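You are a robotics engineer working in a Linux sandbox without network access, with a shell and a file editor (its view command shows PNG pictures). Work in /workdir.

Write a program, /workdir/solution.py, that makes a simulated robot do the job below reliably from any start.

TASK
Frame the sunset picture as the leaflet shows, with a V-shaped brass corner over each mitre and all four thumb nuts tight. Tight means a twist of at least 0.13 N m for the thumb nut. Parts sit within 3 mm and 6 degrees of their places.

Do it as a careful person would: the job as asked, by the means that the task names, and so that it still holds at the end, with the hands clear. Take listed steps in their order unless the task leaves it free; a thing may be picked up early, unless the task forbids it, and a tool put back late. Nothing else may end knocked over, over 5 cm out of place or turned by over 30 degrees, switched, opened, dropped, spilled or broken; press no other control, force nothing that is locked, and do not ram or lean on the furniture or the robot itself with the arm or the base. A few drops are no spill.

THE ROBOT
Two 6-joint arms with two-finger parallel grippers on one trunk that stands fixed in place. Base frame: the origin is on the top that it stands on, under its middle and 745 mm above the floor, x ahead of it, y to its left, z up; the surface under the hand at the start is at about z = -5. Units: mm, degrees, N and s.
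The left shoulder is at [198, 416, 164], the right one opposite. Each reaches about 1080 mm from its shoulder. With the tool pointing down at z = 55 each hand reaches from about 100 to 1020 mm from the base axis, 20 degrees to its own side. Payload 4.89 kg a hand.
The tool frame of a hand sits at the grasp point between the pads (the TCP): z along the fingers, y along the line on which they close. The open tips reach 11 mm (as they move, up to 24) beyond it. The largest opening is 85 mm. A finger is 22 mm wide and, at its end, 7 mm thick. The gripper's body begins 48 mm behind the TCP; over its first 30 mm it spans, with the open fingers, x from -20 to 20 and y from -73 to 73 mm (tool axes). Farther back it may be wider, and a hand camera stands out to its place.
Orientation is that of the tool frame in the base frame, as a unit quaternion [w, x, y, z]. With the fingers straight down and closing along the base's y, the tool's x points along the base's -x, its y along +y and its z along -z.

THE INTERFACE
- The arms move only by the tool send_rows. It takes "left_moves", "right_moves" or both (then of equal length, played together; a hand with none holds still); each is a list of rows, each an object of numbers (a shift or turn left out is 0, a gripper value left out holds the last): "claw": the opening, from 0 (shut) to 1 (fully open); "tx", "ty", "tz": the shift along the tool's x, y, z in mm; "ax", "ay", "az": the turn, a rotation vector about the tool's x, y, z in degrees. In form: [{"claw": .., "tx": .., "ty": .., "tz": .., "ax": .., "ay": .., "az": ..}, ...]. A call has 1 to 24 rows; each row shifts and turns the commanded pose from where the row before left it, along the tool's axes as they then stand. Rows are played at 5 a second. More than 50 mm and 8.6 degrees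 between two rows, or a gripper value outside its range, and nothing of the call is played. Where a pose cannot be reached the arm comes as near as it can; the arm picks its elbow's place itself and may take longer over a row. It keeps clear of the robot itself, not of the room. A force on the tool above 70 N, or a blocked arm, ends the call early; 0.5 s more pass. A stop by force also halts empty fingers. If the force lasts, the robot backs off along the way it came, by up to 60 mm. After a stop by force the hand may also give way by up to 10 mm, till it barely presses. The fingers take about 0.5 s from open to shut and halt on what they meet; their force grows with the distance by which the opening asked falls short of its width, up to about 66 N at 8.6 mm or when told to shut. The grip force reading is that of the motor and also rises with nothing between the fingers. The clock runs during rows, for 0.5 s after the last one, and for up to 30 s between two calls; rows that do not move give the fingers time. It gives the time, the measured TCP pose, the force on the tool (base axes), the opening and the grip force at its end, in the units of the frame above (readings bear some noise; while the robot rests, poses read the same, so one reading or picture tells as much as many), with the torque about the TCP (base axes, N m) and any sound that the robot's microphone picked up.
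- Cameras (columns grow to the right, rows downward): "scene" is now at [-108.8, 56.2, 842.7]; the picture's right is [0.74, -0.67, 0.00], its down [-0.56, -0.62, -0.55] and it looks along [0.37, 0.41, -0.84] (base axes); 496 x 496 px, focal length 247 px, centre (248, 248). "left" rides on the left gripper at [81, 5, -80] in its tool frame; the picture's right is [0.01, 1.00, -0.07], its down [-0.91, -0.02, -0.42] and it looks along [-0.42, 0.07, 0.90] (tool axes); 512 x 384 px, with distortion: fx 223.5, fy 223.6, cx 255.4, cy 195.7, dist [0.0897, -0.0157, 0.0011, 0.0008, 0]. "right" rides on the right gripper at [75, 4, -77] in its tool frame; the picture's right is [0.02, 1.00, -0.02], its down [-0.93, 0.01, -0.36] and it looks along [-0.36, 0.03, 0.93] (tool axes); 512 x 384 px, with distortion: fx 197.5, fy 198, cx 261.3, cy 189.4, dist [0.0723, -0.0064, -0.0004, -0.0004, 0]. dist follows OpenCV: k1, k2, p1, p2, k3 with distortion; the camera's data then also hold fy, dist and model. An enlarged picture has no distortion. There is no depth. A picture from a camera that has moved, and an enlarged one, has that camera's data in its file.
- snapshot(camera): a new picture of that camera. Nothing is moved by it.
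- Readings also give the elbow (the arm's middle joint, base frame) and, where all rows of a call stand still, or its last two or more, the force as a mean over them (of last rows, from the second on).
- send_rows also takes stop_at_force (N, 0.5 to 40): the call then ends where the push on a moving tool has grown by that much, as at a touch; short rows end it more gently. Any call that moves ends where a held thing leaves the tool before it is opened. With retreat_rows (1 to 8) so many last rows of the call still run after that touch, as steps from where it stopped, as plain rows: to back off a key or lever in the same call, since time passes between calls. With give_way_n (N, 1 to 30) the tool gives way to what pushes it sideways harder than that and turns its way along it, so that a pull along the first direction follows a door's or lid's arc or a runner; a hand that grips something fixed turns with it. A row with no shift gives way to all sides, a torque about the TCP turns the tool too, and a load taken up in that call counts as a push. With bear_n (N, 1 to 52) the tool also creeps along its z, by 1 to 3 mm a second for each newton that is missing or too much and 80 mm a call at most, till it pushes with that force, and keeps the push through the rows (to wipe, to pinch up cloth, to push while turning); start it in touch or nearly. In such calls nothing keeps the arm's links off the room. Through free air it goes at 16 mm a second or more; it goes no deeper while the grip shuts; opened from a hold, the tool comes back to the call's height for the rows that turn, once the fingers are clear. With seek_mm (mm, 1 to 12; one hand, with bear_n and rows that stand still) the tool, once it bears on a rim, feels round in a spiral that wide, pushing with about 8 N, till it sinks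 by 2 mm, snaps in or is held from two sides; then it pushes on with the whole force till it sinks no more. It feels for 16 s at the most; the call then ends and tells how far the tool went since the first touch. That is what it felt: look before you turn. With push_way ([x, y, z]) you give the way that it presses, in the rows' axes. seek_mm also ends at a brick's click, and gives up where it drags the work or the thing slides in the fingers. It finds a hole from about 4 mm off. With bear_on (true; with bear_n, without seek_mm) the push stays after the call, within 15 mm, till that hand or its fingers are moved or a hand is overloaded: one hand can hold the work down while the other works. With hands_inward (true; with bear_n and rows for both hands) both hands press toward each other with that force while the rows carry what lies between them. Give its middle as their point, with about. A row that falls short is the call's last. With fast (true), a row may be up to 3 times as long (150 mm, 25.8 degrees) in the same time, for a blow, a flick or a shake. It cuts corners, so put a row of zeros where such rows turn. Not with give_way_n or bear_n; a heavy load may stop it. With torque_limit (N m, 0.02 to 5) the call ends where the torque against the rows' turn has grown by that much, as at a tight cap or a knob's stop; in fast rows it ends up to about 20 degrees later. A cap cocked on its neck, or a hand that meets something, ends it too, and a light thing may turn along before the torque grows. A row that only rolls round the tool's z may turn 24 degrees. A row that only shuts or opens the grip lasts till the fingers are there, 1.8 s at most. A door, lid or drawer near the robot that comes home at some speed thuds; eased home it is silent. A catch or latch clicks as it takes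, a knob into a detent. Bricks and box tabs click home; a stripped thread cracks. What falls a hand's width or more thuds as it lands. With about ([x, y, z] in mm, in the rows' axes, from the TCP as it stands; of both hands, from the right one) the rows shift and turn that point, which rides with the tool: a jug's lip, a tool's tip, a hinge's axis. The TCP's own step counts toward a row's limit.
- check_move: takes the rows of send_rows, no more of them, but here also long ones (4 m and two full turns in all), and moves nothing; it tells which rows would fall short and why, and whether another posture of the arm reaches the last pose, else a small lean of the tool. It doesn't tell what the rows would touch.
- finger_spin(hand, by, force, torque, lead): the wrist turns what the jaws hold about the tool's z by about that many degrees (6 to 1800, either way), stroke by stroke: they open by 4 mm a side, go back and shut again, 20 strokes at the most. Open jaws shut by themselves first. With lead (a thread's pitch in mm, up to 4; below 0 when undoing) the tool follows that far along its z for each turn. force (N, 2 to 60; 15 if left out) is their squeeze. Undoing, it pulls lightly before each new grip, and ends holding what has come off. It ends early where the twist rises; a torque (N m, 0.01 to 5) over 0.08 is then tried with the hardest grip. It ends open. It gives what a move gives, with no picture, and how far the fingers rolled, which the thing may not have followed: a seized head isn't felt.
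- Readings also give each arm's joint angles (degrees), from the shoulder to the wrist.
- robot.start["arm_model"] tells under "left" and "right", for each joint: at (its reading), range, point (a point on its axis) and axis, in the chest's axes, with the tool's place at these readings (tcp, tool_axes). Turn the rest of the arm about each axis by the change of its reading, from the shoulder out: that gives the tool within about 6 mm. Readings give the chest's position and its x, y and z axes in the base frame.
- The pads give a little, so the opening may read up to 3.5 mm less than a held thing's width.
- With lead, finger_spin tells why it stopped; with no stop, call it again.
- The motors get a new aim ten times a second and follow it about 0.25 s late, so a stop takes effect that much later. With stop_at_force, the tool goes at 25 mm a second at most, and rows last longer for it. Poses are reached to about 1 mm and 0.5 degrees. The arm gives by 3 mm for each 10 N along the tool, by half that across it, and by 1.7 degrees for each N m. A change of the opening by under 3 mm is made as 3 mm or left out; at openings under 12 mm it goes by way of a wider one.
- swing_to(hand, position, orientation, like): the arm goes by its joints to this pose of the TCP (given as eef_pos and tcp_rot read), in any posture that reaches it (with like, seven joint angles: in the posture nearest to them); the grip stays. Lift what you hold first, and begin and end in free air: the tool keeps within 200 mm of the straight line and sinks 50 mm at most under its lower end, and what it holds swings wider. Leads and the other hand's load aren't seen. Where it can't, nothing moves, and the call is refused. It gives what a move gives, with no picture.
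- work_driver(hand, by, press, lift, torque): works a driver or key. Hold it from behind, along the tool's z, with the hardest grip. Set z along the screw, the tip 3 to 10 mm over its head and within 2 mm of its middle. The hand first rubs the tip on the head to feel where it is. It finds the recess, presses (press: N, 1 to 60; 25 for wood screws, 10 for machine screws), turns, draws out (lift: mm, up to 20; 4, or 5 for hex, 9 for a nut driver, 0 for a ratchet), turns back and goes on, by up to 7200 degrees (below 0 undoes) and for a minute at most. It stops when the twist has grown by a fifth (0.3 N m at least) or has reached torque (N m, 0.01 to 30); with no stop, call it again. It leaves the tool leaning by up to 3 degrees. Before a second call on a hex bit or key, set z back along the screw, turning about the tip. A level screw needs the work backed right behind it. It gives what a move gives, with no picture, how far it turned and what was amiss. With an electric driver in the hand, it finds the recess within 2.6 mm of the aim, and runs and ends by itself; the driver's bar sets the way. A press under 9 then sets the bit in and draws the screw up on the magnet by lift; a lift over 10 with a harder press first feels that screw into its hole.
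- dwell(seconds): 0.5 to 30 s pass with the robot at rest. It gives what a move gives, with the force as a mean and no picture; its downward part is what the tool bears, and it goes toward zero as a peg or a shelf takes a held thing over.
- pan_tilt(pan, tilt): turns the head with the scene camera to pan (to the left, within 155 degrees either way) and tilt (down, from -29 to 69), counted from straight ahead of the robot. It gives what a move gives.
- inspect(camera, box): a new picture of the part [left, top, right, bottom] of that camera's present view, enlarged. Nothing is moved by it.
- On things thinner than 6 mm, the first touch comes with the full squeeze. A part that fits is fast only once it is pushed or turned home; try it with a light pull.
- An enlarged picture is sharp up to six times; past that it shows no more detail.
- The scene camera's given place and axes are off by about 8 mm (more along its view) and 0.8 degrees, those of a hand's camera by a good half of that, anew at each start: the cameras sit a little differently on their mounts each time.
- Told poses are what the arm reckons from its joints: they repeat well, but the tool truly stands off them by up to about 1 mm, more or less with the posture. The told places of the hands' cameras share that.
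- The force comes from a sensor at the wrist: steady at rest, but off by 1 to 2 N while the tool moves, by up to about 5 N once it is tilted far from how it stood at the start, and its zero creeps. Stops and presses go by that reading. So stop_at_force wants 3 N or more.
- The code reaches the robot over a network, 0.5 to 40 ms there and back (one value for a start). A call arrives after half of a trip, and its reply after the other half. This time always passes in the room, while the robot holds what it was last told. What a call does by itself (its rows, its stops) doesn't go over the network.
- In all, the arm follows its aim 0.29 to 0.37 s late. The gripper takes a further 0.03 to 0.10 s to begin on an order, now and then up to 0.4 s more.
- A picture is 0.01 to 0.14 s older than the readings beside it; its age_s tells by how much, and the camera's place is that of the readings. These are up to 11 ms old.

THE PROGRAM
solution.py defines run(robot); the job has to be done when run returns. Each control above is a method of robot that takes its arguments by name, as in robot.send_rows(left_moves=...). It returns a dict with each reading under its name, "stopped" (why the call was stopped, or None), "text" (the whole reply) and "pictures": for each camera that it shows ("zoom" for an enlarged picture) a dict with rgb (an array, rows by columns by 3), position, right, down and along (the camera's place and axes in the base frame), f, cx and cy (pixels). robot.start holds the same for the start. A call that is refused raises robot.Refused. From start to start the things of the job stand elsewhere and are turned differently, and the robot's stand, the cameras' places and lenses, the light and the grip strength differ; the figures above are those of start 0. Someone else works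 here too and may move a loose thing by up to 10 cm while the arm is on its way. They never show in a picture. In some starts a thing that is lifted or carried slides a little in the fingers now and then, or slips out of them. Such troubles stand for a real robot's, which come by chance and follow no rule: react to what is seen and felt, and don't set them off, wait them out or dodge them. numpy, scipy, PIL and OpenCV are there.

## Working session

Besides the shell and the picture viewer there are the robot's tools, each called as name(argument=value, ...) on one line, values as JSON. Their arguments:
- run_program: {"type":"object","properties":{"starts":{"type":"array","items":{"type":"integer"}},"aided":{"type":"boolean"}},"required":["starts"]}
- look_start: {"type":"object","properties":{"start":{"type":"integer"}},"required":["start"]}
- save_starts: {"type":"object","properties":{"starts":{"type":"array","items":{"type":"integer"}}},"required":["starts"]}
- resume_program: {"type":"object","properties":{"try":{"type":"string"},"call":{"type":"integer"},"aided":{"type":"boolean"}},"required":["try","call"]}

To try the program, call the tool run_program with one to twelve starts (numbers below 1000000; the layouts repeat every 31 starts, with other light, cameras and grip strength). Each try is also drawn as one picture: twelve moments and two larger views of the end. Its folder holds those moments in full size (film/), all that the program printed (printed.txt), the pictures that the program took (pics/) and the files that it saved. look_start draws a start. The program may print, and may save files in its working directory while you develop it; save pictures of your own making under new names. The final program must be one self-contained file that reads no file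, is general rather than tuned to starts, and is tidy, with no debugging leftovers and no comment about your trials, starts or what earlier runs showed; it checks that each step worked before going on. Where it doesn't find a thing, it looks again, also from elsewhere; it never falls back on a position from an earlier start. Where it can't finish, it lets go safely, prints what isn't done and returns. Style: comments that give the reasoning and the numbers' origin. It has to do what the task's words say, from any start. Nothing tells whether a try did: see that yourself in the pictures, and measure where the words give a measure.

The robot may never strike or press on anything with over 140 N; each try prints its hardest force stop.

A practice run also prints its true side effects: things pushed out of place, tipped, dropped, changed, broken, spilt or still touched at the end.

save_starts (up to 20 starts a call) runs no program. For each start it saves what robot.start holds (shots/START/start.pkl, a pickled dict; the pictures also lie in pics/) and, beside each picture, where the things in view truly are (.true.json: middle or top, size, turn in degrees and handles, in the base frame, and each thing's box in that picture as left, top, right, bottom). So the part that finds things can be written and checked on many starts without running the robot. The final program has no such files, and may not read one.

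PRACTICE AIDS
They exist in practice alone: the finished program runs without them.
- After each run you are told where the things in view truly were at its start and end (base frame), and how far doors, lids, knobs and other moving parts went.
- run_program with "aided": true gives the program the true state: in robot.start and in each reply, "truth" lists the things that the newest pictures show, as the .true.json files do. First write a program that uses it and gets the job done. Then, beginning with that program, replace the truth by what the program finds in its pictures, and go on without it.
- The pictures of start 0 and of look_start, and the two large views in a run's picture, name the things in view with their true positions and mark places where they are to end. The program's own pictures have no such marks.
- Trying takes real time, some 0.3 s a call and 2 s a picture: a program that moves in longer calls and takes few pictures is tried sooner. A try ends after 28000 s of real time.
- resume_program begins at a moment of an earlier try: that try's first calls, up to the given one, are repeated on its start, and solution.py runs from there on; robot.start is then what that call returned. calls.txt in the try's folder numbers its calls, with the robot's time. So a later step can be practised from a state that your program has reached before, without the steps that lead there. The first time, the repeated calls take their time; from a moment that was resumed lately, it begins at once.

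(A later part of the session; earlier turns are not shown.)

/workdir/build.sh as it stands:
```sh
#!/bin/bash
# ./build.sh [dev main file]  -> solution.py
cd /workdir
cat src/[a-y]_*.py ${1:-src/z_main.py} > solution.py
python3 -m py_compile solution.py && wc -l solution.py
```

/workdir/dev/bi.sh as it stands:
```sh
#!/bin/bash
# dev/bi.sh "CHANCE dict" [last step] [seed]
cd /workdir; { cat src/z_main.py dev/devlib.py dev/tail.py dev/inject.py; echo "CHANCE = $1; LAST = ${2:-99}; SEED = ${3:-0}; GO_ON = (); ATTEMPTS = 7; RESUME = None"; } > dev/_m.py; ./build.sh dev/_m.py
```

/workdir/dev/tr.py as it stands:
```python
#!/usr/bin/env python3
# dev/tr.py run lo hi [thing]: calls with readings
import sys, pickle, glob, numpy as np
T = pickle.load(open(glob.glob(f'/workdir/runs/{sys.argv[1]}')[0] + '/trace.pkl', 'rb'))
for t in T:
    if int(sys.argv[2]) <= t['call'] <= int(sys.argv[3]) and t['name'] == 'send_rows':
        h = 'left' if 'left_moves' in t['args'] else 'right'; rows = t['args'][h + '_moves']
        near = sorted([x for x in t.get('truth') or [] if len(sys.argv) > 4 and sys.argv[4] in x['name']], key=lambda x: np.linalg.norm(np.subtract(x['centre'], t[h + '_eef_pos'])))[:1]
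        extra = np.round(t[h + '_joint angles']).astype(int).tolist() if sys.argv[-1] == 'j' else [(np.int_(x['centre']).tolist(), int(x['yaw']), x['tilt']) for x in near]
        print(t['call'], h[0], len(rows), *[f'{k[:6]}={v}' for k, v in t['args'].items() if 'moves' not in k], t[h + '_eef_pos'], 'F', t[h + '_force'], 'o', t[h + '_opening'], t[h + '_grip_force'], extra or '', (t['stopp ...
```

```bash
cd /workdir; sed -n 132,324p src/h_sheets.py; sed -n 28,46p runs/037_start188/log.txt | cut -c1-130; python3 dev/pp.py 037_start188 t sunset 85 220 | head -8; python3 dev/tr.py 037_start188 98 106 | cut -c1-150; python3 dev/pp.py 037_start188 100 118 135 215 -c 4 -s 0.6
```

```text
# ---------------------------------------------------------------------------------------------------------------------
# Picture and pane. They stand upright and can only be held by their top edge, but the gripper is too thick to lay them
# flat. So the foot is set down against the far pins, and the sheet is let down leaning on the lower finger.

SLANT = 55.0  # degrees from the level; the wrist then stays well over the table
BITE = 18.0  # of the fingers over the top edge
OVERHANG = 58.0  # of the sheet's end toward the camera, which stands 75 to 81 out and so sees the foot's corner


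def edge_grip(part, end, overhang=OVERHANG):
    """The tool's pose on a sheet's top (+y) edge, near its +x or -x end."""
    a, b = np.array(SHEET) * part.scale
    thickness = THICKNESS[part.kind] * part.scale
    return (shift(end * (a - overhang), b - BITE + tip_reach(thickness), thickness / 2)
            @ turn('x', 90) @ turn('z', 90 - 90 * end))


def turned_over(part):
    return part.pose @ shift(z=THICKNESS[part.kind] * part.scale) @ turn('y', 180)


def tipped(part, place, angle, gap):
    """A sheet's pose when it is tipped up about its -y edge, that edge being `gap` short of its place."""
    b = SHEET[1] * part.scale
    return place @ shift(y=gap - b) @ turn('x', angle) @ shift(y=b)


def look_at_picture(cell, arm):
    """Finds the picture anew from either side, and which side is printed: the back is of one plain tone."""
    if not cell.loose('picture'):
        take_stock(cell, survey(cell))
    part = cell.loose('picture')[0]
    top, yaw, pictures = apply(part.pose, [0, SHEET[1], 0]), yaw_of(part.pose), []
    for side in (-1, 1):
        yaws = sorted(yaw + np.array([0, 180]), key=lambda each: -np.cos(np.radians(each - yaw_of(arm.aim @ DOWN))))
        pictures += cell.view(arm, top + side * 85 * part.pose[:3, 2], 210,
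                              directions_of([*yaws, yaw + 90 * side, yaw - 90 * side], (10, -10, 30, -30)))
    found = picture_candidates(cell, pictures, top)
    if not found or found[0][0] < 0.3 * trust(cell, 'picture', found[0][1]):
        raise cell.forget(part, 'is not where it seemed to be')
    log('picture', P(found[0][1]), found[0][0])
    note_picture(cell, found[0][1])
    part, printed, wood = cell.loose('picture')[0], 0, 0
    inside = ground_grid(part.pose, np.arange(-70, 71, 5.0), np.arange(-45, 46, 5.0))
    rack_top = part.pose @ shift(y=(RACK[2] - SLOT_FLOOR - SHEET[1]) * cell.scale) @ turn('x', 90)
    for picture in pictures:
        tones, aside = tones_of(cell, picture), apply(inverse(part.pose), picture.place)[2]
        values, seen = sample(picture, tones, inside)
        if seen.any():  # the warmth scatters by 0.25 or more over the sunset, by under 0.05 over the back
            printed += aside * seen.mean() * (values[seen, 1].std() - 0.13)
        beside = ground_grid(rack_top, np.arange(-35, 36, 5.0), np.sign(aside) * np.arange(29, 56, 2.0))
        values, seen = sample(picture, likeness(tones, TONES['pine'][0]), beside)
        wood += np.sign(aside) * np.mean(seen * (values - 0.4))  # the rack goes on only toward its second slot
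    log('printed', printed, 'wood', wood)
    if abs(wood) > 0.3:
        cell.parts.remove(cell.loose('pane')[int(wood < 0)])
    if printed < 0:
        part.pose = turned_over(part)
    return part


def look_at_pane(cell):
    """The pane is found by the rack, which shows through it: it stands in the slot in which the picture did not."""
    s = cell.scale
    pictures = cell.view(cell.left, np.r_[cell.slot[:2], cell.table], 360)
    found = [(mark, pose) for mark, pose in candidates(cell, pictures, 'rack', cell.slot)
             if np.linalg.norm(pose[:2, 3] - cell.slot[:2]) < 90]
    if not found or found[0][0] < 0.08:
        raise Trouble('the rack is not in sight')
    log('rack', P(found[0][1]), found[0][0])
    slots = [found[0][1] @ shift(0, (side * SLOT_GAP + THICKNESS['pane']) / 2 * s, (SLOT_FLOOR + SHEET[1]) * s) @ turn('x', 90)
             for side in (-1, 1)]
    part = Part('pane', max(slots, key=lambda pose: np.linalg.norm(pose[:3, 3] - cell.slot)), s)
    cell.parts = [other for other in cell.parts if other.kind != 'pane'] + [part]
    cell.choose_parking()
    return part


def tipping_way(part, place, bar):
    """A carried sheet's poses from upright to its slant. Upright, its foot is over the near or the far bar of the mount,
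    or over the bare panel there, so that it shows against a plain ground."""
    first = (SHEET[1] + bar * (SHEET[1] - BAR['mount'] / 2) + THICKNESS[part.kind] / 2) * part.scale
    return [shift(z=45) @ tipped(part, place, angle, gap) for angle, gap in np.linspace((90, first), (SLANT, 28), 7)]


def plan_sheet(cell, arm, part):
    """The side of the sheet that goes up, the end at which to hold it, the tool's lean toward that end (which keeps the
    shoulder off a rack close by, or brings a far one within reach), the way round in which to lay it, and over which bar."""
    plans = []
    sides = [part.pose] + [turned_over(part)] * (part.kind == 'pane')
    for pose, end, lean, seat, bar in itertools.product(sides, (1, -1), (0, 15, 25), seats_of(part.kind, part.scale)[0], (-1, 1)):
        grip, place = edge_grip(part, end) @ turn('y', -lean), cell.panel.pose @ seat
        laying = [each @ grip for each in (*tipping_way(part, place, bar)[::2], tipped(part, place, SLANT, 3))]
        laying.append(shift(*(apply(place, [0, SHEET[1] * part.scale, 0]) - apply(laying[-1], [0, 0, 24]))) @ laying[-1])
        laying = [shift(*-35 * end * place[:3, 0]) @ laying[0], *laying, laying[-1] @ shift(z=-50)]
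        eases = cell.ease(arm, [shift(z=BITE + 25) @ pose @ grip]), cell.ease(arm, laying)
        if min(eases) > 0:
            plans.append((min(*eases, 15) + 0.01 * sum(eases) - lean / 3 - bar, pose, end, turn('y', -lean), seat, bar))
    log('plans', [(round(plan[0]), plan[2], round(tilt_of(plan[3])), plan[5]) for plan in best_first(plans)[:3]])
    if not plans:
        raise Trouble(f'the {part.kind} cannot be brought to the panel')
    return best_first(plans)[cell.attempt % len(plans)][1:]


def foot_depth(part):
    """From the TCP to the foot of a held sheet."""
    return tip_reach(THICKNESS[part.kind]) - BITE + 2 * SHEET[1] * part.scale


def foot_corner(picture, tool, part):
    """How far from the tool's axis the held sheet's foot ends, or None if that doesn't show.

    The camera sees the sheet edge-on, as a wedge whose tip is this corner; the background there has to be plain."""
    xs, ys = OVERHANG + np.arange(-26, 22, 0.25), np.arange(-3, 3.1, 0.25)
    strips = cv2.blur(picture.colours(picture.project(ground_grid(tool @ shift(z=foot_depth(part)), xs, ys))[0]), (1, 9))[4:-4]
    DEBUG.append(strips)
    slope = 4 * np.linalg.norm(gaussian_filter1d(strips, 2, axis=1, order=1), axis=2).max(0)  # grey levels a mm
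    peaks = np.flatnonzero((slope == maximum_filter(slope, 9)) & (slope > max(8, 0.4 * slope.max())))
    log('peaks', xs[peaks], slope[peaks], np.median(slope), slope.max())
    return xs[peaks[-1]] if len(peaks) else None


def let_down(arm, part, place):
    """Opens the fingers and lowers the leaning sheet on the lower one, which then draws out from under it."""
    length, thickness = 2 * SHEET[1] * part.scale, THICKNESS[part.kind] * part.scale
    opening = 38.0  # the upper finger then clears the sheet when it lies flat
    way, normal = (apply(turn('x', angle), [0, 1, 0]) for angle in (SLANT, SLANT + 90))
    start = arm.aim

    def tool_at(angle, gap, bite):
        edge = apply(tipped(part, np.eye(4), angle, gap), [0, length / 2, 0])
        pose = inverse(place) @ start
        pose[1:3, 3] = (edge + (tip_reach(opening) - bite) * way + opening / 2 * normal)[1:]
        return place @ pose

    arm.held = None
    arm.play([start] * 3, opening)
    first = SLANT - np.degrees((opening - thickness) / 2 / length)
    # On the way down the finger pushes the foot up to the far pins; the near edge passes the pins' tips at 10 degrees.
    steps = [*np.linspace((first, thickness, BITE - 2), (22, thickness, 12), 7)[1:], (22, 0, 12), (22, -3, 12), (21, -3, 12),
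             (18, -2, 11), (15, -1, 10), (13, 0, 9), (11, 0, 8), (9, 0, 7), (7, 0, 6)]
    arm.play([tool_at(*step) for step in steps])
    arm.lower(tool_at(2, 0, 5), force=3)
    arm.play([shift(*(out * place[:3, 1] + [0, 0, 1])) @ arm.aim for out in range(0, 11, 2)])
    arm.line(arm.aim @ shift(z=-50))


def stand_on_panel(cell, arm, part, end, lean, seat, bar):
    """Measures the panel and the held sheet, and sets that on its foot at a slant. False if the panel has been moved."""
    s = part.scale
    cell.travel(arm, tipping_way(part, cell.panel.pose @ seat, bar)[0] @ shift(x=-35 * end) @ arm.hold)
    picture = cell.look(arm)
    if not measure_panel(cell, [picture], cell.panel.pose, (4, 2.5, 1.5)):
        return False
    corner = apply(arm.pose @ inverse(arm.hold), [end * SHEET[0] * s, -SHEET[1] * s, 0])
    overhang = foot_corner(cell.enlarge(arm, picture, corner, 25), arm.pose @ inverse(lean), part) or OVERHANG
    # The sheet was taken to within 1 mm. If its foot is farther out, its weight has swung it in the fingers.
    swing = max(0, overhang - OVERHANG - 1)
    arm.hold = edge_grip(part, end, overhang - swing) @ turn('y', -np.degrees(swing / foot_depth(part))) @ lean
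    place = cell.panel.pose @ seat
    standing = tipped(part, place, SLANT, THICKNESS[part.kind] * s * np.sin(np.radians(SLANT)) + 1)
    arm.play([pose @ arm.hold for pose in tipping_way(part, place, bar)[1:]])
    arm.settle(standing @ shift(y=45) @ arm.hold)
    touched = arm.lower(standing @ shift(y=-6) @ arm.hold, force=3)
    short = (inverse(standing) @ arm.pose @ inverse(arm.hold))[1, 3]
    log('foot short', short)
    if not touched or short > BITE:  # it cannot have slid farther than that
        arm.line(standing @ shift(y=45) @ arm.hold)
    return touched and short <= BITE


def lay_sheet(cell, kind):
    arm = cell.left  # the rack stands at the kit's left end
    if not cell.seated(kind):
        cell.change_to(arm)
        part = look_at_picture(cell, arm) if kind == 'picture' else look_at_pane(cell)
        part.pose, end, lean, seat, bar = plan_sheet(cell, arm, part)
        tool = part.pose @ edge_grip(part, end) @ lean
        cell.travel(arm, shift(z=BITE + 25) @ tool, opening=30)
        if arm.lower(tool, force=5, step=5):
            raise Trouble(f'the fingers met something over the {kind}')
        take_up(cell, arm, part, THICKNESS[kind] * part.scale, part.pose)
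        for _ in range(3):
            if stand_on_panel(cell, arm, part, end, lean, seat, bar):
                break
            find_panel_again(cell, arm)
        else:
            raise Trouble(f'the foot of the {kind} does not get to its place')
        let_down(arm, part, cell.panel.pose @ seat)
        note_seated(cell, part, seat)
    cell.choose_parking()
[87 149s] STEP 2 the picture
[95 170s] picture [375.6 630.9  83.4  -4.6  90. ] 0.61
[95 170s] printed 27.23 wood 0.06
[95 170s] plans [(14, 1, 0, -1), (14, -1, 0, -1), (12, 1, 0, 1)]
[98 178s] grip picture 3.1 3.12
[102 186s] panel [-0.22  0.52  0.  ] 0.98
[103 186s] peaks [53.75] [51.99] 2.99 51.99
[104 187s]    TEXT stopped in row 6 (left hand): the held thing left the tool; the commanded pose is now the measured one
[104 187s] Trouble with the picture: the left arm: stopped in row 6 (left hand): the held thing left the tool; the commanded pose 
[107 193s] touch 9.38 0
[110 198s] touch 21.08 0
[119 218s] panel [ 0.2  -0.33 -0.06] 0.67
[121 223s] touch 10.08 0
[124 228s] touch 22.38 0
[133 245s] panel [8.   0.1  0.19] 0.72
[135 251s] touch 10.18 0
[138 256s] touch 22.48 0
[147 277s] panel [-0.11 -0.09  0.01] 0.7
[149 282s] touch 10.58 0
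92 [((371, 630, 83), -4, 90)]
102 [((310, 225, 136), -91, 90)]
119 [((387, 178, 31), -97, 12)]
133 [((388, 186, 31), -97, 11)]
161 [((376, 188, 31), -95, 12)]
175 [((377, 188, 31), -95, 10)]
189 [((377, 226, 31), -96, 10)]
217 [((375, 226, 31), -95, 11)]
98 l 1 [422.1, 625.9, 167.6] F [-1.9, 0.0, 0.0] o 3.1 47.0  
99 l 5 [421.8, 625.6, 207.8] F [-0.5, 0.5, -1.2] o 3.1 46.9  
100 l 22 [309.3, 173.5, 220.0] F [-1.2, 1.0, -0.6] o 3.1 46.6  
101 l 1 [309.4, 173.6, 220.3] F [-1.1, 1.1, -0.6] o 3.1 46.7  
104 l 6 [416.2, 132.8, 191.5] F [-0.9, 1.2, -0.5] o 0.0 42.3  row 6: the held thing left the tool; the comm
105 l 2 [416.4, 133.0, 191.6] F [-1.6, 1.0, 0.1] o 0.0 40.9  
106 l 6 [345.6, 184.0, 78.4] F [-1.6, 0.4, 0.1] o 0.0 41.6  
```

View /workdir/dev/m.png

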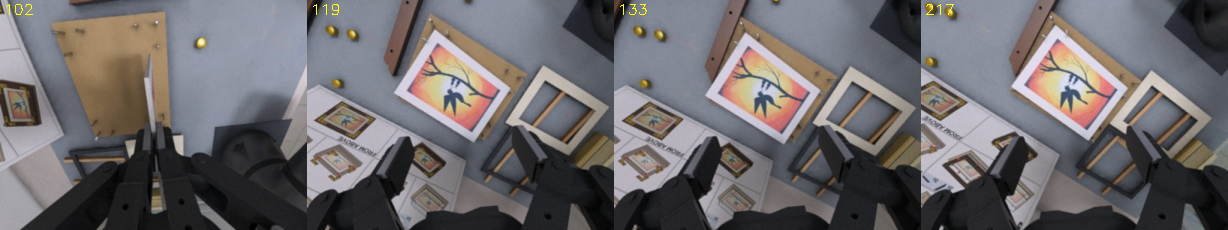

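```bash
cd /workdir && dev/bi.sh "dict(rail=.3,nut=.35,corner=.15,spacer=.1,mount=.1)" 99 1
```

```text
2653 solution.py
```

run_program(starts=[130,134,137,148,177,182,154,170,189,190], aided=true)

```text
start 130: the program ran to its end; ended at 1427 s after 889 calls; force stops 0; side effects: none; picture: runs/040_start130/film.png
truly, at the start (base frame, mm): frame back panel middle [264.0, 324.0, 20.0], turned -82.0 degrees; sunset picture middle [283.0, 695.0, 73.0], turned 3.0 degrees; black spacer middle [227.0, 564.0, 11.0], turned -88.0 degrees; cream window mount middle [399.0, 559.0, 10.0], turned -76.0 degrees; clear pane middle [281.0, 737.0, 73.0], turned 3.0 degrees; long frame rail middle [258.0, 133.0, 7.0], turned -2.0 degrees; short frame rail middle [320.0, -71.0, 7.0], turned -172.0 degrees; long frame rail middle [288.0, 25.0, 7.0], turned 11.0 degrees; short frame rail middle [119.0, -31.0, 7.0], turned 117.0 degrees; brass corner middle [231.0, -138.0, 11.0], turned -89.0 degrees; brass corner middle [318.0, -137.0, 11.0], turned -83.0 degrees; brass corner middle [401.0, -134.0, 11.0], turned -84.0 degrees; brass corner middle [484.0, -135.0, 11.0], turned 80.0 degrees; thumb nut middle [453.0, 389.0, 4.0], turned -114.0 degrees; thumb nut middle [455.0, 201.0, 4.0], turned -111.0 degrees; thumb nut middle [483.0, 35.0, 4.0], turned -179.0 degrees
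truly, at the end (base frame, mm): frame back panel middle [332.0, 245.0, 20.0], turned -84.0 degrees; sunset picture middle [332.0, 245.0, 11.0], turned -83.0 degrees; cream window mount middle [332.0, 245.0, 18.0], turned -84.0 degrees; clear pane middle [331.0, 246.0, 21.0], turned -84.0 degrees; long frame rail middle [407.0, 253.0, 20.0], turned 97.0 degrees; short frame rail middle [342.0, 147.0, 20.0], turned 6.0 degrees; long frame rail middle [256.0, 237.0, 20.0], turned -84.0 degrees; short frame rail middle [321.0, 343.0, 20.0], turned -174.0 degrees; brass corner middle [396.0, 172.0, 32.0], turned 96.0 degrees; brass corner middle [380.0, 330.0, 32.0], turned -174.0 degrees; brass corner middle [267.0, 318.0, 32.0], turned -84.0 degrees; brass corner middle [285.0, 160.0, 32.0], turned 6.0 degrees; thumb nut middle [414.0, 158.0, 44.0], turned -53.0 degrees; thumb nut middle [314.0, 83.0, 5.0], turned 107.0 degrees; thumb nut middle [483.0, 35.0, 4.0], turned -179.0 degrees; thumb nut middle [595.0, -86.0, 4.0], turned -91.0 degrees
truly, parts that move: light switch rocker turns from -7 (shut) to 7 (open) degrees: 7 at the start, 7 to 7 on the way, 7 at the end
[884] FAILED a thumb nut
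[884] NOT DONE from step 17
end step 17 sim 1427 real 2021 cpu 282

start 134: the program ran to its end; ended at 1788 s after 1161 calls; force stops 0; side effects: none; picture: runs/040_start134/film.png
truly, at the start (base frame, mm): frame back panel middle [284.0, 9.0, 23.0], turned -90.0 degrees; sunset picture middle [264.0, 431.0, 76.0], turned 2.0 degrees; black spacer middle [291.0, 292.0, 14.0], turned -93.0 degrees; cream window mount middle [466.0, 284.0, 13.0], turned -93.0 degrees; long frame rail middle [305.0, -145.0, 10.0], turned 10.0 degrees; short frame rail middle [39.0, -266.0, 10.0], turned -170.0 degrees; long frame rail middle [275.0, -314.0, 10.0], turned 7.0 degrees; short frame rail middle [291.0, -227.0, 10.0], turned 4.0 degrees; brass corner middle [307.0, -408.0, 13.0], turned 92.0 degrees; brass corner middle [378.0, -438.0, 13.0], turned 92.0 degrees; brass corner middle [450.0, -475.0, 13.0], turned -109.0 degrees; thumb nut middle [433.0, 95.0, 6.0], turned 12.0 degrees; thumb nut middle [436.0, -43.0, 6.0], turned -72.0 degrees; framing leaflet middle [591.0, -41.0, 129.0], turned -87.0 degrees; corner rest middle [343.0, -431.0, 5.0], turned -112.0 degrees; folded orange t-shirt middle [266.0, -676.0, 29.0]
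truly, at the end (base frame, mm): frame back panel middle [285.0, 6.0, 23.0], turned -90.0 degrees; sunset picture middle [284.0, 6.0, 14.0], turned -90.0 degrees; cream window mount middle [285.0, 5.0, 21.0], turned -90.0 degrees; clear pane middle [284.0, 6.0, 24.0], turned -90.0 degrees; long frame rail middle [208.0, 5.0, 23.0], turned -90.0 degrees; short frame rail middle [284.0, -95.0, 23.0], turned 0.0 degrees; long frame rail middle [362.0, 5.0, 23.0], turned 90.0 degrees; short frame rail middle [284.0, 106.0, 23.0], turned -180.0 degrees; brass corner middle [342.0, 87.0, 35.0], turned -180.0 degrees; brass corner middle [227.0, 87.0, 35.0], turned -90.0 degrees; brass corner middle [227.0, -75.0, 35.0], turned 0.0 degrees; brass corner middle [342.0, -74.0, 35.0], turned 90.0 degrees; thumb nut middle [211.0, -92.0, 48.0], turned -149.0 degrees; thumb nut middle [359.0, -92.0, 48.0], turned -20.0 degrees; thumb nut middle [211.0, 103.0, 48.0], turned -15.0 degrees
truly, parts that move: door lever turns from 0 (shut) to 40 (open) degrees: -0 at the start, -0 to -0 on the way, -0 at the end
end step 19 sim 1788 real 2318 cpu 226

start 137: the program ran to its end; ended at 1729 s after 1051 calls; force stops 0; side effects: none; picture: runs/040_start137/film.png
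truly, at the start (base frame, mm): frame back panel middle [292.0, 380.0, 16.0], turned -93.0 degrees; sunset picture middle [312.0, 823.0, 72.0], turned -1.0 degrees; black spacer middle [312.0, 699.0, 6.0], turned -89.0 degrees; cream window mount middle [491.0, 662.0, 5.0], turned -105.0 degrees; clear pane middle [312.0, 867.0, 72.0], turned -1.0 degrees; long frame rail middle [330.0, 191.0, 3.0], turned 2.0 degrees; short frame rail middle [32.0, 218.0, 3.0], turned 81.0 degrees; long frame rail middle [353.0, 133.0, 3.0], turned 177.0 degrees; short frame rail middle [306.0, 90.0, 3.0], turned -6.0 degrees; brass corner middle [112.0, -9.0, 7.0], turned -94.0 degrees; brass corner middle [188.0, -10.0, 7.0], turned -93.0 degrees; brass corner middle [261.0, -9.0, 7.0], turned 66.0 degrees; brass corner middle [347.0, -10.0, 7.0], turned 63.0 degrees; thumb nut middle [476.0, 495.0, -1.0], turned -54.0 degrees; thumb nut middle [423.0, 462.0, -1.0], turned 115.0 degrees; thumb nut middle [485.0, 333.0, -1.0], turned 174.0 degrees
truly, at the end (base frame, mm): frame back panel middle [329.0, 347.0, 16.0], turned -117.0 degrees; sunset picture middle [329.0, 348.0, 7.0], turned -117.0 degrees; cream window mount middle [330.0, 347.0, 15.0], turned 63.0 degrees; clear pane middle [330.0, 347.0, 18.0], turned -117.0 degrees; long frame rail middle [258.0, 384.0, 16.0], turned -117.0 degrees; short frame rail middle [282.0, 254.0, 16.0], turned -27.0 degrees; long frame rail middle [401.0, 311.0, 16.0], turned 63.0 degrees; short frame rail middle [377.0, 441.0, 16.0], turned 153.0 degrees; brass corner middle [314.0, 450.0, 29.0], turned -116.0 degrees; brass corner middle [238.0, 299.0, 29.0], turned -27.0 degrees; brass corner middle [421.0, 396.0, 29.0], turned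 153.0 degrees; brass corner middle [345.0, 245.0, 29.0], turned 63.0 degrees; thumb nut middle [444.0, 403.0, 43.0], turned 8.0 degrees; thumb nut middle [352.0, 221.0, 43.0], turned -106.0 degrees; thumb nut middle [223.0, 223.0, -1.0], turned 151.0 degrees; thumb nut middle [307.0, 473.0, 43.0], turned -98.0 degrees
end step 19 sim 1729 real 2370 cpu 401

start 148: the program ran to its end; ended at 1360 s after 877 calls; force stops 0; side effects: none; picture: runs/040_start148/film.png
truly, at the start (base frame, mm): frame back panel middle [304.0, 164.0, 26.0], turned -85.0 degrees; sunset picture middle [285.0, 586.0, 87.0], turned 4.0 degrees; black spacer middle [234.0, 440.0, 9.0], turned -89.0 degrees; cream window mount middle [422.0, 441.0, 13.0], turned -88.0 degrees; long frame rail middle [337.0, 1.0, 12.0], turned 2.0 degrees; short frame rail middle [290.0, -116.0, 12.0], turned -3.0 degrees; long frame rail middle [352.0, -43.0, 12.0], turned 3.0 degrees; short frame rail middle [511.0, -136.0, 12.0], turned -180.0 degrees; brass corner middle [387.0, -226.0, 15.0], turned -106.0 degrees; brass corner middle [464.0, -226.0, 15.0], turned 73.0 degrees; brass corner middle [543.0, -237.0, 15.0], turned -89.0 degrees; brass corner middle [612.0, -240.0, 15.0], turned 57.0 degrees; thumb nut middle [447.0, 290.0, 7.0], turned -67.0 degrees; thumb nut middle [479.0, 89.0, 7.0], turned -120.0 degrees; thumb nut middle [503.0, 34.0, 7.0], turned 71.0 degrees; framing leaflet middle [633.0, 114.0, 128.0], turned -85.0 degrees
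truly, at the end (base frame, mm): frame back panel middle [301.0, 161.0, 26.0], turned -86.0 degrees; sunset picture middle [301.0, 162.0, 16.0], turned -86.0 degrees; cream window mount middle [302.0, 161.0, 24.0], turned -86.0 degrees; clear pane middle [301.0, 162.0, 28.0], turned -85.0 degrees; long frame rail middle [214.0, 155.0, 26.0], turned -86.0 degrees; short frame rail middle [293.0, 275.0, 26.0], turned -175.0 degrees; long frame rail middle [389.0, 168.0, 26.0], turned 94.0 degrees; short frame rail middle [310.0, 48.0, 26.0], turned 4.0 degrees; brass corner middle [374.0, 75.0, 40.0], turned 94.0 degrees; brass corner middle [360.0, 259.0, 40.0], turned -175.0 degrees; brass corner middle [244.0, 65.0, 40.0], turned 4.0 degrees; brass corner middle [230.0, 249.0, 40.0], turned -86.0 degrees; thumb nut middle [377.0, 278.0, 54.0], turned -19.0 degrees; thumb nut middle [209.0, 266.0, 54.0], turned -68.0 degrees; thumb nut middle [393.0, 57.0, 54.0], turned 128.0 degrees; thumb nut middle [226.0, 45.0, 54.0], turned -159.0 degrees
end step 19 sim 1360 real 1762 cpu 165

start 177: the program ran to its end; ended at 2238 s after 1440 calls; force stops 0; side effects: none; picture: runs/040_start177/film.png
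truly, at the start (base frame, mm): frame back panel middle [280.0, 15.0, 16.0], turned -179.0 degrees; sunset picture middle [257.0, 512.0, 75.0], turned 6.0 degrees; black spacer middle [422.0, 334.0, 0.0], turned -89.0 degrees; cream window mount middle [222.0, 320.0, 5.0], turned -86.0 degrees; long frame rail middle [327.0, -125.0, 2.0], turned 4.0 degrees; short frame rail middle [46.0, -231.0, 2.0], turned 112.0 degrees; long frame rail middle [350.0, -180.0, 2.0], turned -1.0 degrees; short frame rail middle [338.0, -293.0, 2.0], turned 3.0 degrees; brass corner middle [370.0, -393.0, 5.0], turned 106.0 degrees; brass corner middle [451.0, -370.0, 5.0], turned 110.0 degrees; brass corner middle [531.0, -339.0, 5.0], turned 95.0 degrees; brass corner middle [606.0, -320.0, 5.0], turned -70.0 degrees; thumb nut middle [480.0, -136.0, -2.0], turned -96.0 degrees; thumb nut middle [468.0, -306.0, -2.0], turned 7.0 degrees; framing leaflet middle [630.0, -57.0, 122.0], turned -87.0 degrees; corner rest middle [492.0, -356.0, -3.0], turned -72.0 degrees
truly, at the end (base frame, mm): frame back panel middle [281.0, 17.0, 16.0], turned -180.0 degrees; sunset picture middle [282.0, 18.0, 6.0], turned -180.0 degrees; cream window mount middle [281.0, 17.0, 15.0], turned 0.0 degrees; clear pane middle [282.0, 18.0, 18.0], turned -180.0 degrees; long frame rail middle [281.0, 102.0, 16.0], turned -180.0 degrees; short frame rail middle [171.0, 16.0, 16.0], turned -90.0 degrees; long frame rail middle [282.0, -67.0, 16.0], turned 0.0 degrees; short frame rail middle [391.0, 18.0, 16.0], turned 91.0 degrees; brass corner middle [192.0, 79.0, 30.0], turned -90.0 degrees; brass corner middle [193.0, -46.0, 30.0], turned 1.0 degrees; brass corner middle [370.0, 81.0, 30.0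], turned -179.0 degrees; brass corner middle [371.0, -45.0, 30.0], turned 91.0 degrees; thumb nut middle [225.0, -144.0, 0.0], turned 79.0 degrees; thumb nut middle [291.0, -128.0, 0.0], turned 3.0 degrees; thumb nut middle [388.0, 99.0, 44.0], turned 42.0 degrees; thumb nut middle [468.0, -306.0, -2.0], turned 7.0 degrees
truly, parts that move: door lever turns from 0 (shut) to 40 (open) degrees: -0 at the start, -0 to -0 on the way, -0 at the end
[1435] FAILED a thumb nut
[1435] NOT DONE from step 17
end step 17 sim 2238 real 2681 cpu 253

start 182: the program ran to its end; ended at 1867 s after 1238 calls; force stops 0; side effects: fr nut3 on the floor; picture: runs/040_start182/film.png
truly, at the start (base frame, mm): frame back panel middle [340.0, 141.0, 24.0], turned -92.0 degrees; sunset picture middle [375.0, 596.0, 86.0], turned -5.0 degrees; black spacer middle [305.0, 403.0, 13.0], turned -93.0 degrees; cream window mount middle [495.0, 402.0, 12.0], turned -90.0 degrees; clear pane middle [371.0, 548.0, 86.0], turned -5.0 degrees; long frame rail middle [339.0, -29.0, 10.0], turned -6.0 degrees; short frame rail middle [307.0, -150.0, 10.0], turned -10.0 degrees; long frame rail middle [329.0, -95.0, 10.0], turned -7.0 degrees; short frame rail middle [47.0, -178.0, 10.0], turned 61.0 degrees; brass corner middle [198.0, -243.0, 12.0], turned 79.0 degrees; brass corner middle [275.0, -250.0, 12.0], turned 96.0 degrees; brass corner middle [357.0, -249.0, 12.0], turned 92.0 degrees; brass corner middle [439.0, -255.0, 12.0], turned -83.0 degrees; thumb nut middle [509.0, -19.0, 5.0], turned -178.0 degrees; thumb nut middle [493.0, -53.0, 5.0], turned 61.0 degrees; thumb nut middle [487.0, -109.0, 5.0], turned -21.0 degrees
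truly, at the end (base frame, mm): frame back panel middle [340.0, 140.0, 24.0], turned -92.0 degrees; sunset picture middle [339.0, 140.0, 14.0], turned -92.0 degrees; cream window mount middle [339.0, 140.0, 23.0], turned -93.0 degrees; clear pane middle [339.0, 140.0, 26.0], turned 88.0 degrees; long frame rail middle [428.0, 137.0, 24.0], turned 88.0 degrees; short frame rail middle [345.0, 255.0, 24.0], turned 178.0 degrees; long frame rail middle [252.0, 144.0, 24.0], turned -93.0 degrees; short frame rail middle [335.0, 25.0, 24.0], turned -2.0 degrees; brass corner middle [409.0, 230.0, 38.0], turned 178.0 degrees; brass corner middle [278.0, 236.0, 38.0], turned -92.0 degrees; brass corner middle [270.0, 50.0, 38.0], turned -3.0 degrees; brass corner middle [402.0, 45.0, 38.0], turned 88.0 degrees; thumb nut middle [419.0, 25.0, 54.0], turned -170.0 degrees; thumb nut middle [429.0, 248.0, 54.0], turned -125.0 degrees; thumb nut middle [260.0, 255.0, 54.0], turned 127.0 degrees; thumb nut middle [-448.0, -54.0, -733.0], turned -2.0 degrees
truly, parts that move: light switch rocker turns from -7 (shut) to 7 (open) degrees: 7 at the start, 7 to 7 on the way, 7 at the end
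[1232] FAILED a thumb nut
[1232] NOT DONE from step 19
end step 19 sim 1867 real 2327 cpu 252

start 154: the program ran to its end; ended at 1218 s after 825 calls; force stops 0; side effects: none; picture: runs/040_start154/film.png
truly, at the start (base frame, mm): frame back panel middle [328.0, 44.0, 22.0], turned -81.0 degrees; sunset picture middle [277.0, 482.0, 78.0], turned 6.0 degrees; black spacer middle [205.0, 278.0, 13.0], turned -90.0 degrees; cream window mount middle [392.0, 315.0, 12.0], turned -100.0 degrees; clear pane middle [282.0, 438.0, 78.0], turned 6.0 degrees; long frame rail middle [371.0, -252.0, 9.0], turned 6.0 degrees; short frame rail middle [354.0, -156.0, 9.0], turned 5.0 degrees; long frame rail middle [410.0, -200.0, 9.0], turned 3.0 degrees; short frame rail middle [423.0, -327.0, 9.0], turned 1.0 degrees; brass corner middle [306.0, -396.0, 12.0], turned -79.0 degrees; brass corner middle [395.0, -400.0, 12.0], turned -83.0 degrees; brass corner middle [474.0, -391.0, 12.0], turned -88.0 degrees; thumb nut middle [451.0, 182.0, 5.0], turned 43.0 degrees; thumb nut middle [479.0, -103.0, 5.0], turned -18.0 degrees; framing leaflet middle [644.0, -9.0, 134.0], turned -84.0 degrees; folded orange t-shirt middle [422.0, -659.0, 28.0]
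truly, at the end (base frame, mm): frame back panel middle [330.0, 43.0, 22.0], turned -81.0 degrees; sunset picture middle [330.0, 43.0, 13.0], turned 99.0 degrees; cream window mount middle [330.0, 43.0, 21.0], turned -81.0 degrees; clear pane middle [329.0, 43.0, 23.0], turned 99.0 degrees; long frame rail middle [409.0, 55.0, 22.0], turned 99.0 degrees; short frame rail middle [314.0, 147.0, 22.0], turned -171.0 degrees; long frame rail middle [250.0, 31.0, 22.0], turned -81.0 degrees; short frame rail middle [346.0, -61.0, 22.0], turned 9.0 degrees; brass corner middle [284.0, -49.0, 35.0], turned 9.0 degrees; brass corner middle [402.0, -32.0, 35.0], turned 97.0 degrees; brass corner middle [376.0, 136.0, 35.0], turned -171.0 degrees; brass corner middle [258.0, 117.0, 35.0], turned -81.0 degrees; thumb nut middle [266.0, 116.0, 32.0], turned -164.0 degrees; thumb nut middle [390.0, 155.0, 49.0], turned 135.0 degrees; thumb nut middle [159.0, -149.0, 5.0], turned -176.0 degrees; thumb nut middle [422.0, -46.0, 49.0], turned -107.0 degrees
truly, parts that move: door lever turns from 0 (shut) to 40 (open) degrees: -0 at the start, -0 to -0 on the way, -0 at the end
[819] FAILED a thumb nut
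[819] NOT DONE from step 18
end step 18 sim 1218 real 1694 cpu 149

start 170: the program ran to its end; ended at 1254 s after 842 calls; force stops 0; side effects: none; picture: runs/040_start170/film.png
truly, at the start (base frame, mm): frame back panel middle [317.0, 144.0, 13.0], turned -10.0 degrees; sunset picture middle [391.0, 504.0, 66.0], turned -6.0 degrees; black spacer middle [282.0, 388.0, 2.0], turned -96.0 degrees; cream window mount middle [460.0, 370.0, 3.0], turned -102.0 degrees; clear pane middle [396.0, 546.0, 66.0], turned -6.0 degrees; long frame rail middle [553.0, -280.0, 0.0], turned 7.0 degrees; short frame rail middle [225.0, -162.0, 0.0], turned -4.0 degrees; long frame rail middle [330.0, -205.0, 0.0], turned -171.0 degrees; short frame rail middle [202.0, -6.0, 0.0], turned 6.0 degrees; brass corner middle [282.0, -330.0, 3.0], turned -95.0 degrees; brass corner middle [364.0, -345.0, 3.0], turned -118.0 degrees; brass corner middle [451.0, -358.0, 3.0], turned -93.0 degrees; brass corner middle [534.0, -363.0, 3.0], turned 108.0 degrees; thumb nut middle [469.0, 215.0, -4.0], turned -119.0 degrees; thumb nut middle [474.0, 25.0, -4.0], turned -13.0 degrees; thumb nut middle [387.0, -55.0, -4.0], turned -34.0 degrees
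truly, at the end (base frame, mm): frame back panel middle [306.0, 155.0, 13.0], turned -15.0 degrees; sunset picture middle [306.0, 155.0, 4.0], turned 165.0 degrees; cream window mount middle [306.0, 155.0, 11.0], turned -15.0 degrees; clear pane middle [306.0, 155.0, 14.0], turned -15.0 degrees; long frame rail middle [287.0, 81.0, 13.0], turned -15.0 degrees; short frame rail middle [402.0, 129.0, 13.0], turned 75.0 degrees; long frame rail middle [326.0, 228.0, 13.0], turned 165.0 degrees; short frame rail middle [210.0, 181.0, 13.0], turned -105.0 degrees; brass corner middle [398.0, 189.0, 25.0], turned 165.0 degrees; brass corner middle [378.0, -302.0, 15.0], turned 167.0 degrees; brass corner middle [213.0, 121.0, 25.0], turned -15.0 degrees; brass corner middle [243.0, 230.0, 25.0], turned -104.0 degrees; thumb nut middle [469.0, 215.0, -4.0], turned -119.0 degrees; thumb nut middle [474.0, 25.0, -4.0], turned -13.0 degrees; thumb nut middle [387.0, -55.0, -4.0], turned -34.0 degrees; thumb nut middle [486.0, -10.0, -4.0], turned 125.0 degrees
truly, parts that move: light switch rocker turns from -7 (shut) to 7 (open) degrees: 7 at the start, 7 to 7 on the way, 7 at the end
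[836] FAILED a brass corner
[836] NOT DONE from step 15
end step 15 sim 1254 real 1600 cpu 149

start 189: the program ran to its end; ended at 588 s after 290 calls; force stops 0; side effects: none; picture: runs/040_start189/film.png
truly, at the start (base frame, mm): frame back panel middle [268.0, 107.0, 18.0], turned -90.0 degrees; sunset picture middle [293.0, 548.0, 73.0], turned 2.0 degrees; black spacer middle [307.0, 415.0, 6.0], turned -79.0 degrees; cream window mount middle [497.0, 419.0, 7.0], turned -95.0 degrees; long frame rail middle [350.0, -46.0, 5.0], turned 3.0 degrees; short frame rail middle [334.0, -182.0, 5.0], turned -6.0 degrees; long frame rail middle [360.0, -96.0, 5.0], turned 1.0 degrees; short frame rail middle [113.0, -76.0, 5.0], turned -85.0 degrees; brass corner middle [190.0, -298.0, 9.0], turned -82.0 degrees; brass corner middle [269.0, -297.0, 9.0], turned -74.0 degrees; brass corner middle [352.0, -296.0, 9.0], turned -77.0 degrees; brass corner middle [445.0, -297.0, 9.0], turned -90.0 degrees; thumb nut middle [471.0, 67.0, 1.0], turned 93.0 degrees; thumb nut middle [392.0, 195.0, 1.0], turned -40.0 degrees; thumb nut middle [397.0, 57.0, 1.0], turned -128.0 degrees; framing leaflet middle [619.0, 74.0, 121.0], turned -88.0 degrees
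truly, at the end (base frame, mm): frame back panel middle [267.0, 107.0, 18.0], turned -90.0 degrees; sunset picture middle [267.0, 107.0, 9.0], turned -90.0 degrees; black spacer middle [279.0, 281.0, 19.0], turned -85.0 degrees; cream window mount middle [501.0, 420.0, 7.0], turned -95.0 degrees; long frame rail middle [350.0, -46.0, 5.0], turned 3.0 degrees; short frame rail middle [334.0, -182.0, 5.0], turned -6.0 degrees; long frame rail middle [360.0, -96.0, 5.0], turned 1.0 degrees; short frame rail middle [113.0, -76.0, 5.0], turned -85.0 degrees; brass corner middle [190.0, -298.0, 9.0], turned -82.0 degrees; brass corner middle [269.0, -297.0, 9.0], turned -74.0 degrees; brass corner middle [352.0, -296.0, 9.0], turned -77.0 degrees; brass corner middle [445.0, -297.0, 9.0], turned -90.0 degrees; thumb nut middle [471.0, 67.0, 1.0], turned 93.0 degrees; thumb nut middle [392.0, 195.0, 1.0], turned -40.0 degrees; thumb nut middle [397.0, 57.0, 1.0], turned -128.0 degrees
truly, parts that move: light switch rocker turns from -7 (shut) to 7 (open) degrees: 7 at the start, 7 to 7 on the way, 7 at the end
[284] FAILED the spacer
[284] NOT DONE from step 4
end step 4 sim 588 real 836 cpu 196

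start 190: the program ran to its end; ended at 1173 s after 789 calls; force stops 0; side effects: none; picture: runs/040_start190/film.png
truly, at the start (base frame, mm): frame back panel middle [298.0, 21.0, 23.0], turned 68.0 degrees; sunset picture middle [345.0, 534.0, 77.0], turned -6.0 degrees; black spacer middle [226.0, 363.0, 12.0], turned -112.0 degrees; cream window mount middle [421.0, 318.0, 14.0], turned -107.0 degrees; clear pane middle [340.0, 491.0, 77.0], turned -6.0 degrees; long frame rail middle [288.0, -209.0, 10.0], turned 174.0 degrees; short frame rail middle [119.0, -90.0, 10.0], turned -107.0 degrees; long frame rail middle [322.0, -168.0, 10.0], turned -6.0 degrees; short frame rail middle [353.0, -288.0, 10.0], turned -16.0 degrees; brass corner middle [163.0, -333.0, 13.0], turned -83.0 degrees; brass corner middle [245.0, -351.0, 13.0], turned 88.0 degrees; brass corner middle [325.0, -369.0, 13.0], turned -93.0 degrees; brass corner middle [404.0, -386.0, 13.0], turned -78.0 degrees; thumb nut middle [436.0, 47.0, 6.0], turned -61.0 degrees; thumb nut middle [435.0, 157.0, 6.0], turned -5.0 degrees; thumb nut middle [437.0, -227.0, 6.0], turned 125.0 degrees
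truly, at the end (base frame, mm): frame back panel middle [290.0, 22.0, 23.0], turned 69.0 degrees; sunset picture middle [290.0, 22.0, 14.0], turned -111.0 degrees; cream window mount middle [290.0, 22.0, 21.0], turned -111.0 degrees; clear pane middle [289.0, 22.0, 24.0], turned 69.0 degrees; long frame rail middle [218.0, 50.0, 23.0], turned -111.0 degrees; short frame rail middle [327.0, 117.0, 23.0], turned 159.0 degrees; long frame rail middle [362.0, -6.0, 23.0], turned 69.0 degrees; short frame rail middle [254.0, -72.0, 23.0], turned -22.0 degrees; brass corner middle [314.0, -74.0, 35.0], turned 68.0 degrees; brass corner middle [207.0, -33.0, 35.0], turned -22.0 degrees; brass corner middle [374.0, 77.0, 35.0], turned 158.0 degrees; brass corner middle [266.0, 120.0, 35.0], turned -111.0 degrees; thumb nut middle [436.0, 47.0, 6.0], turned -61.0 degrees; thumb nut middle [435.0, 157.0, 6.0], turned -5.0 degrees; thumb nut middle [418.0, -36.0, 8.0], turned -20.0 degrees
[784] FAILED a thumb nut
[784] NOT DONE from step 16
end step 16 sim 1174 real 1568 cpu 155
```

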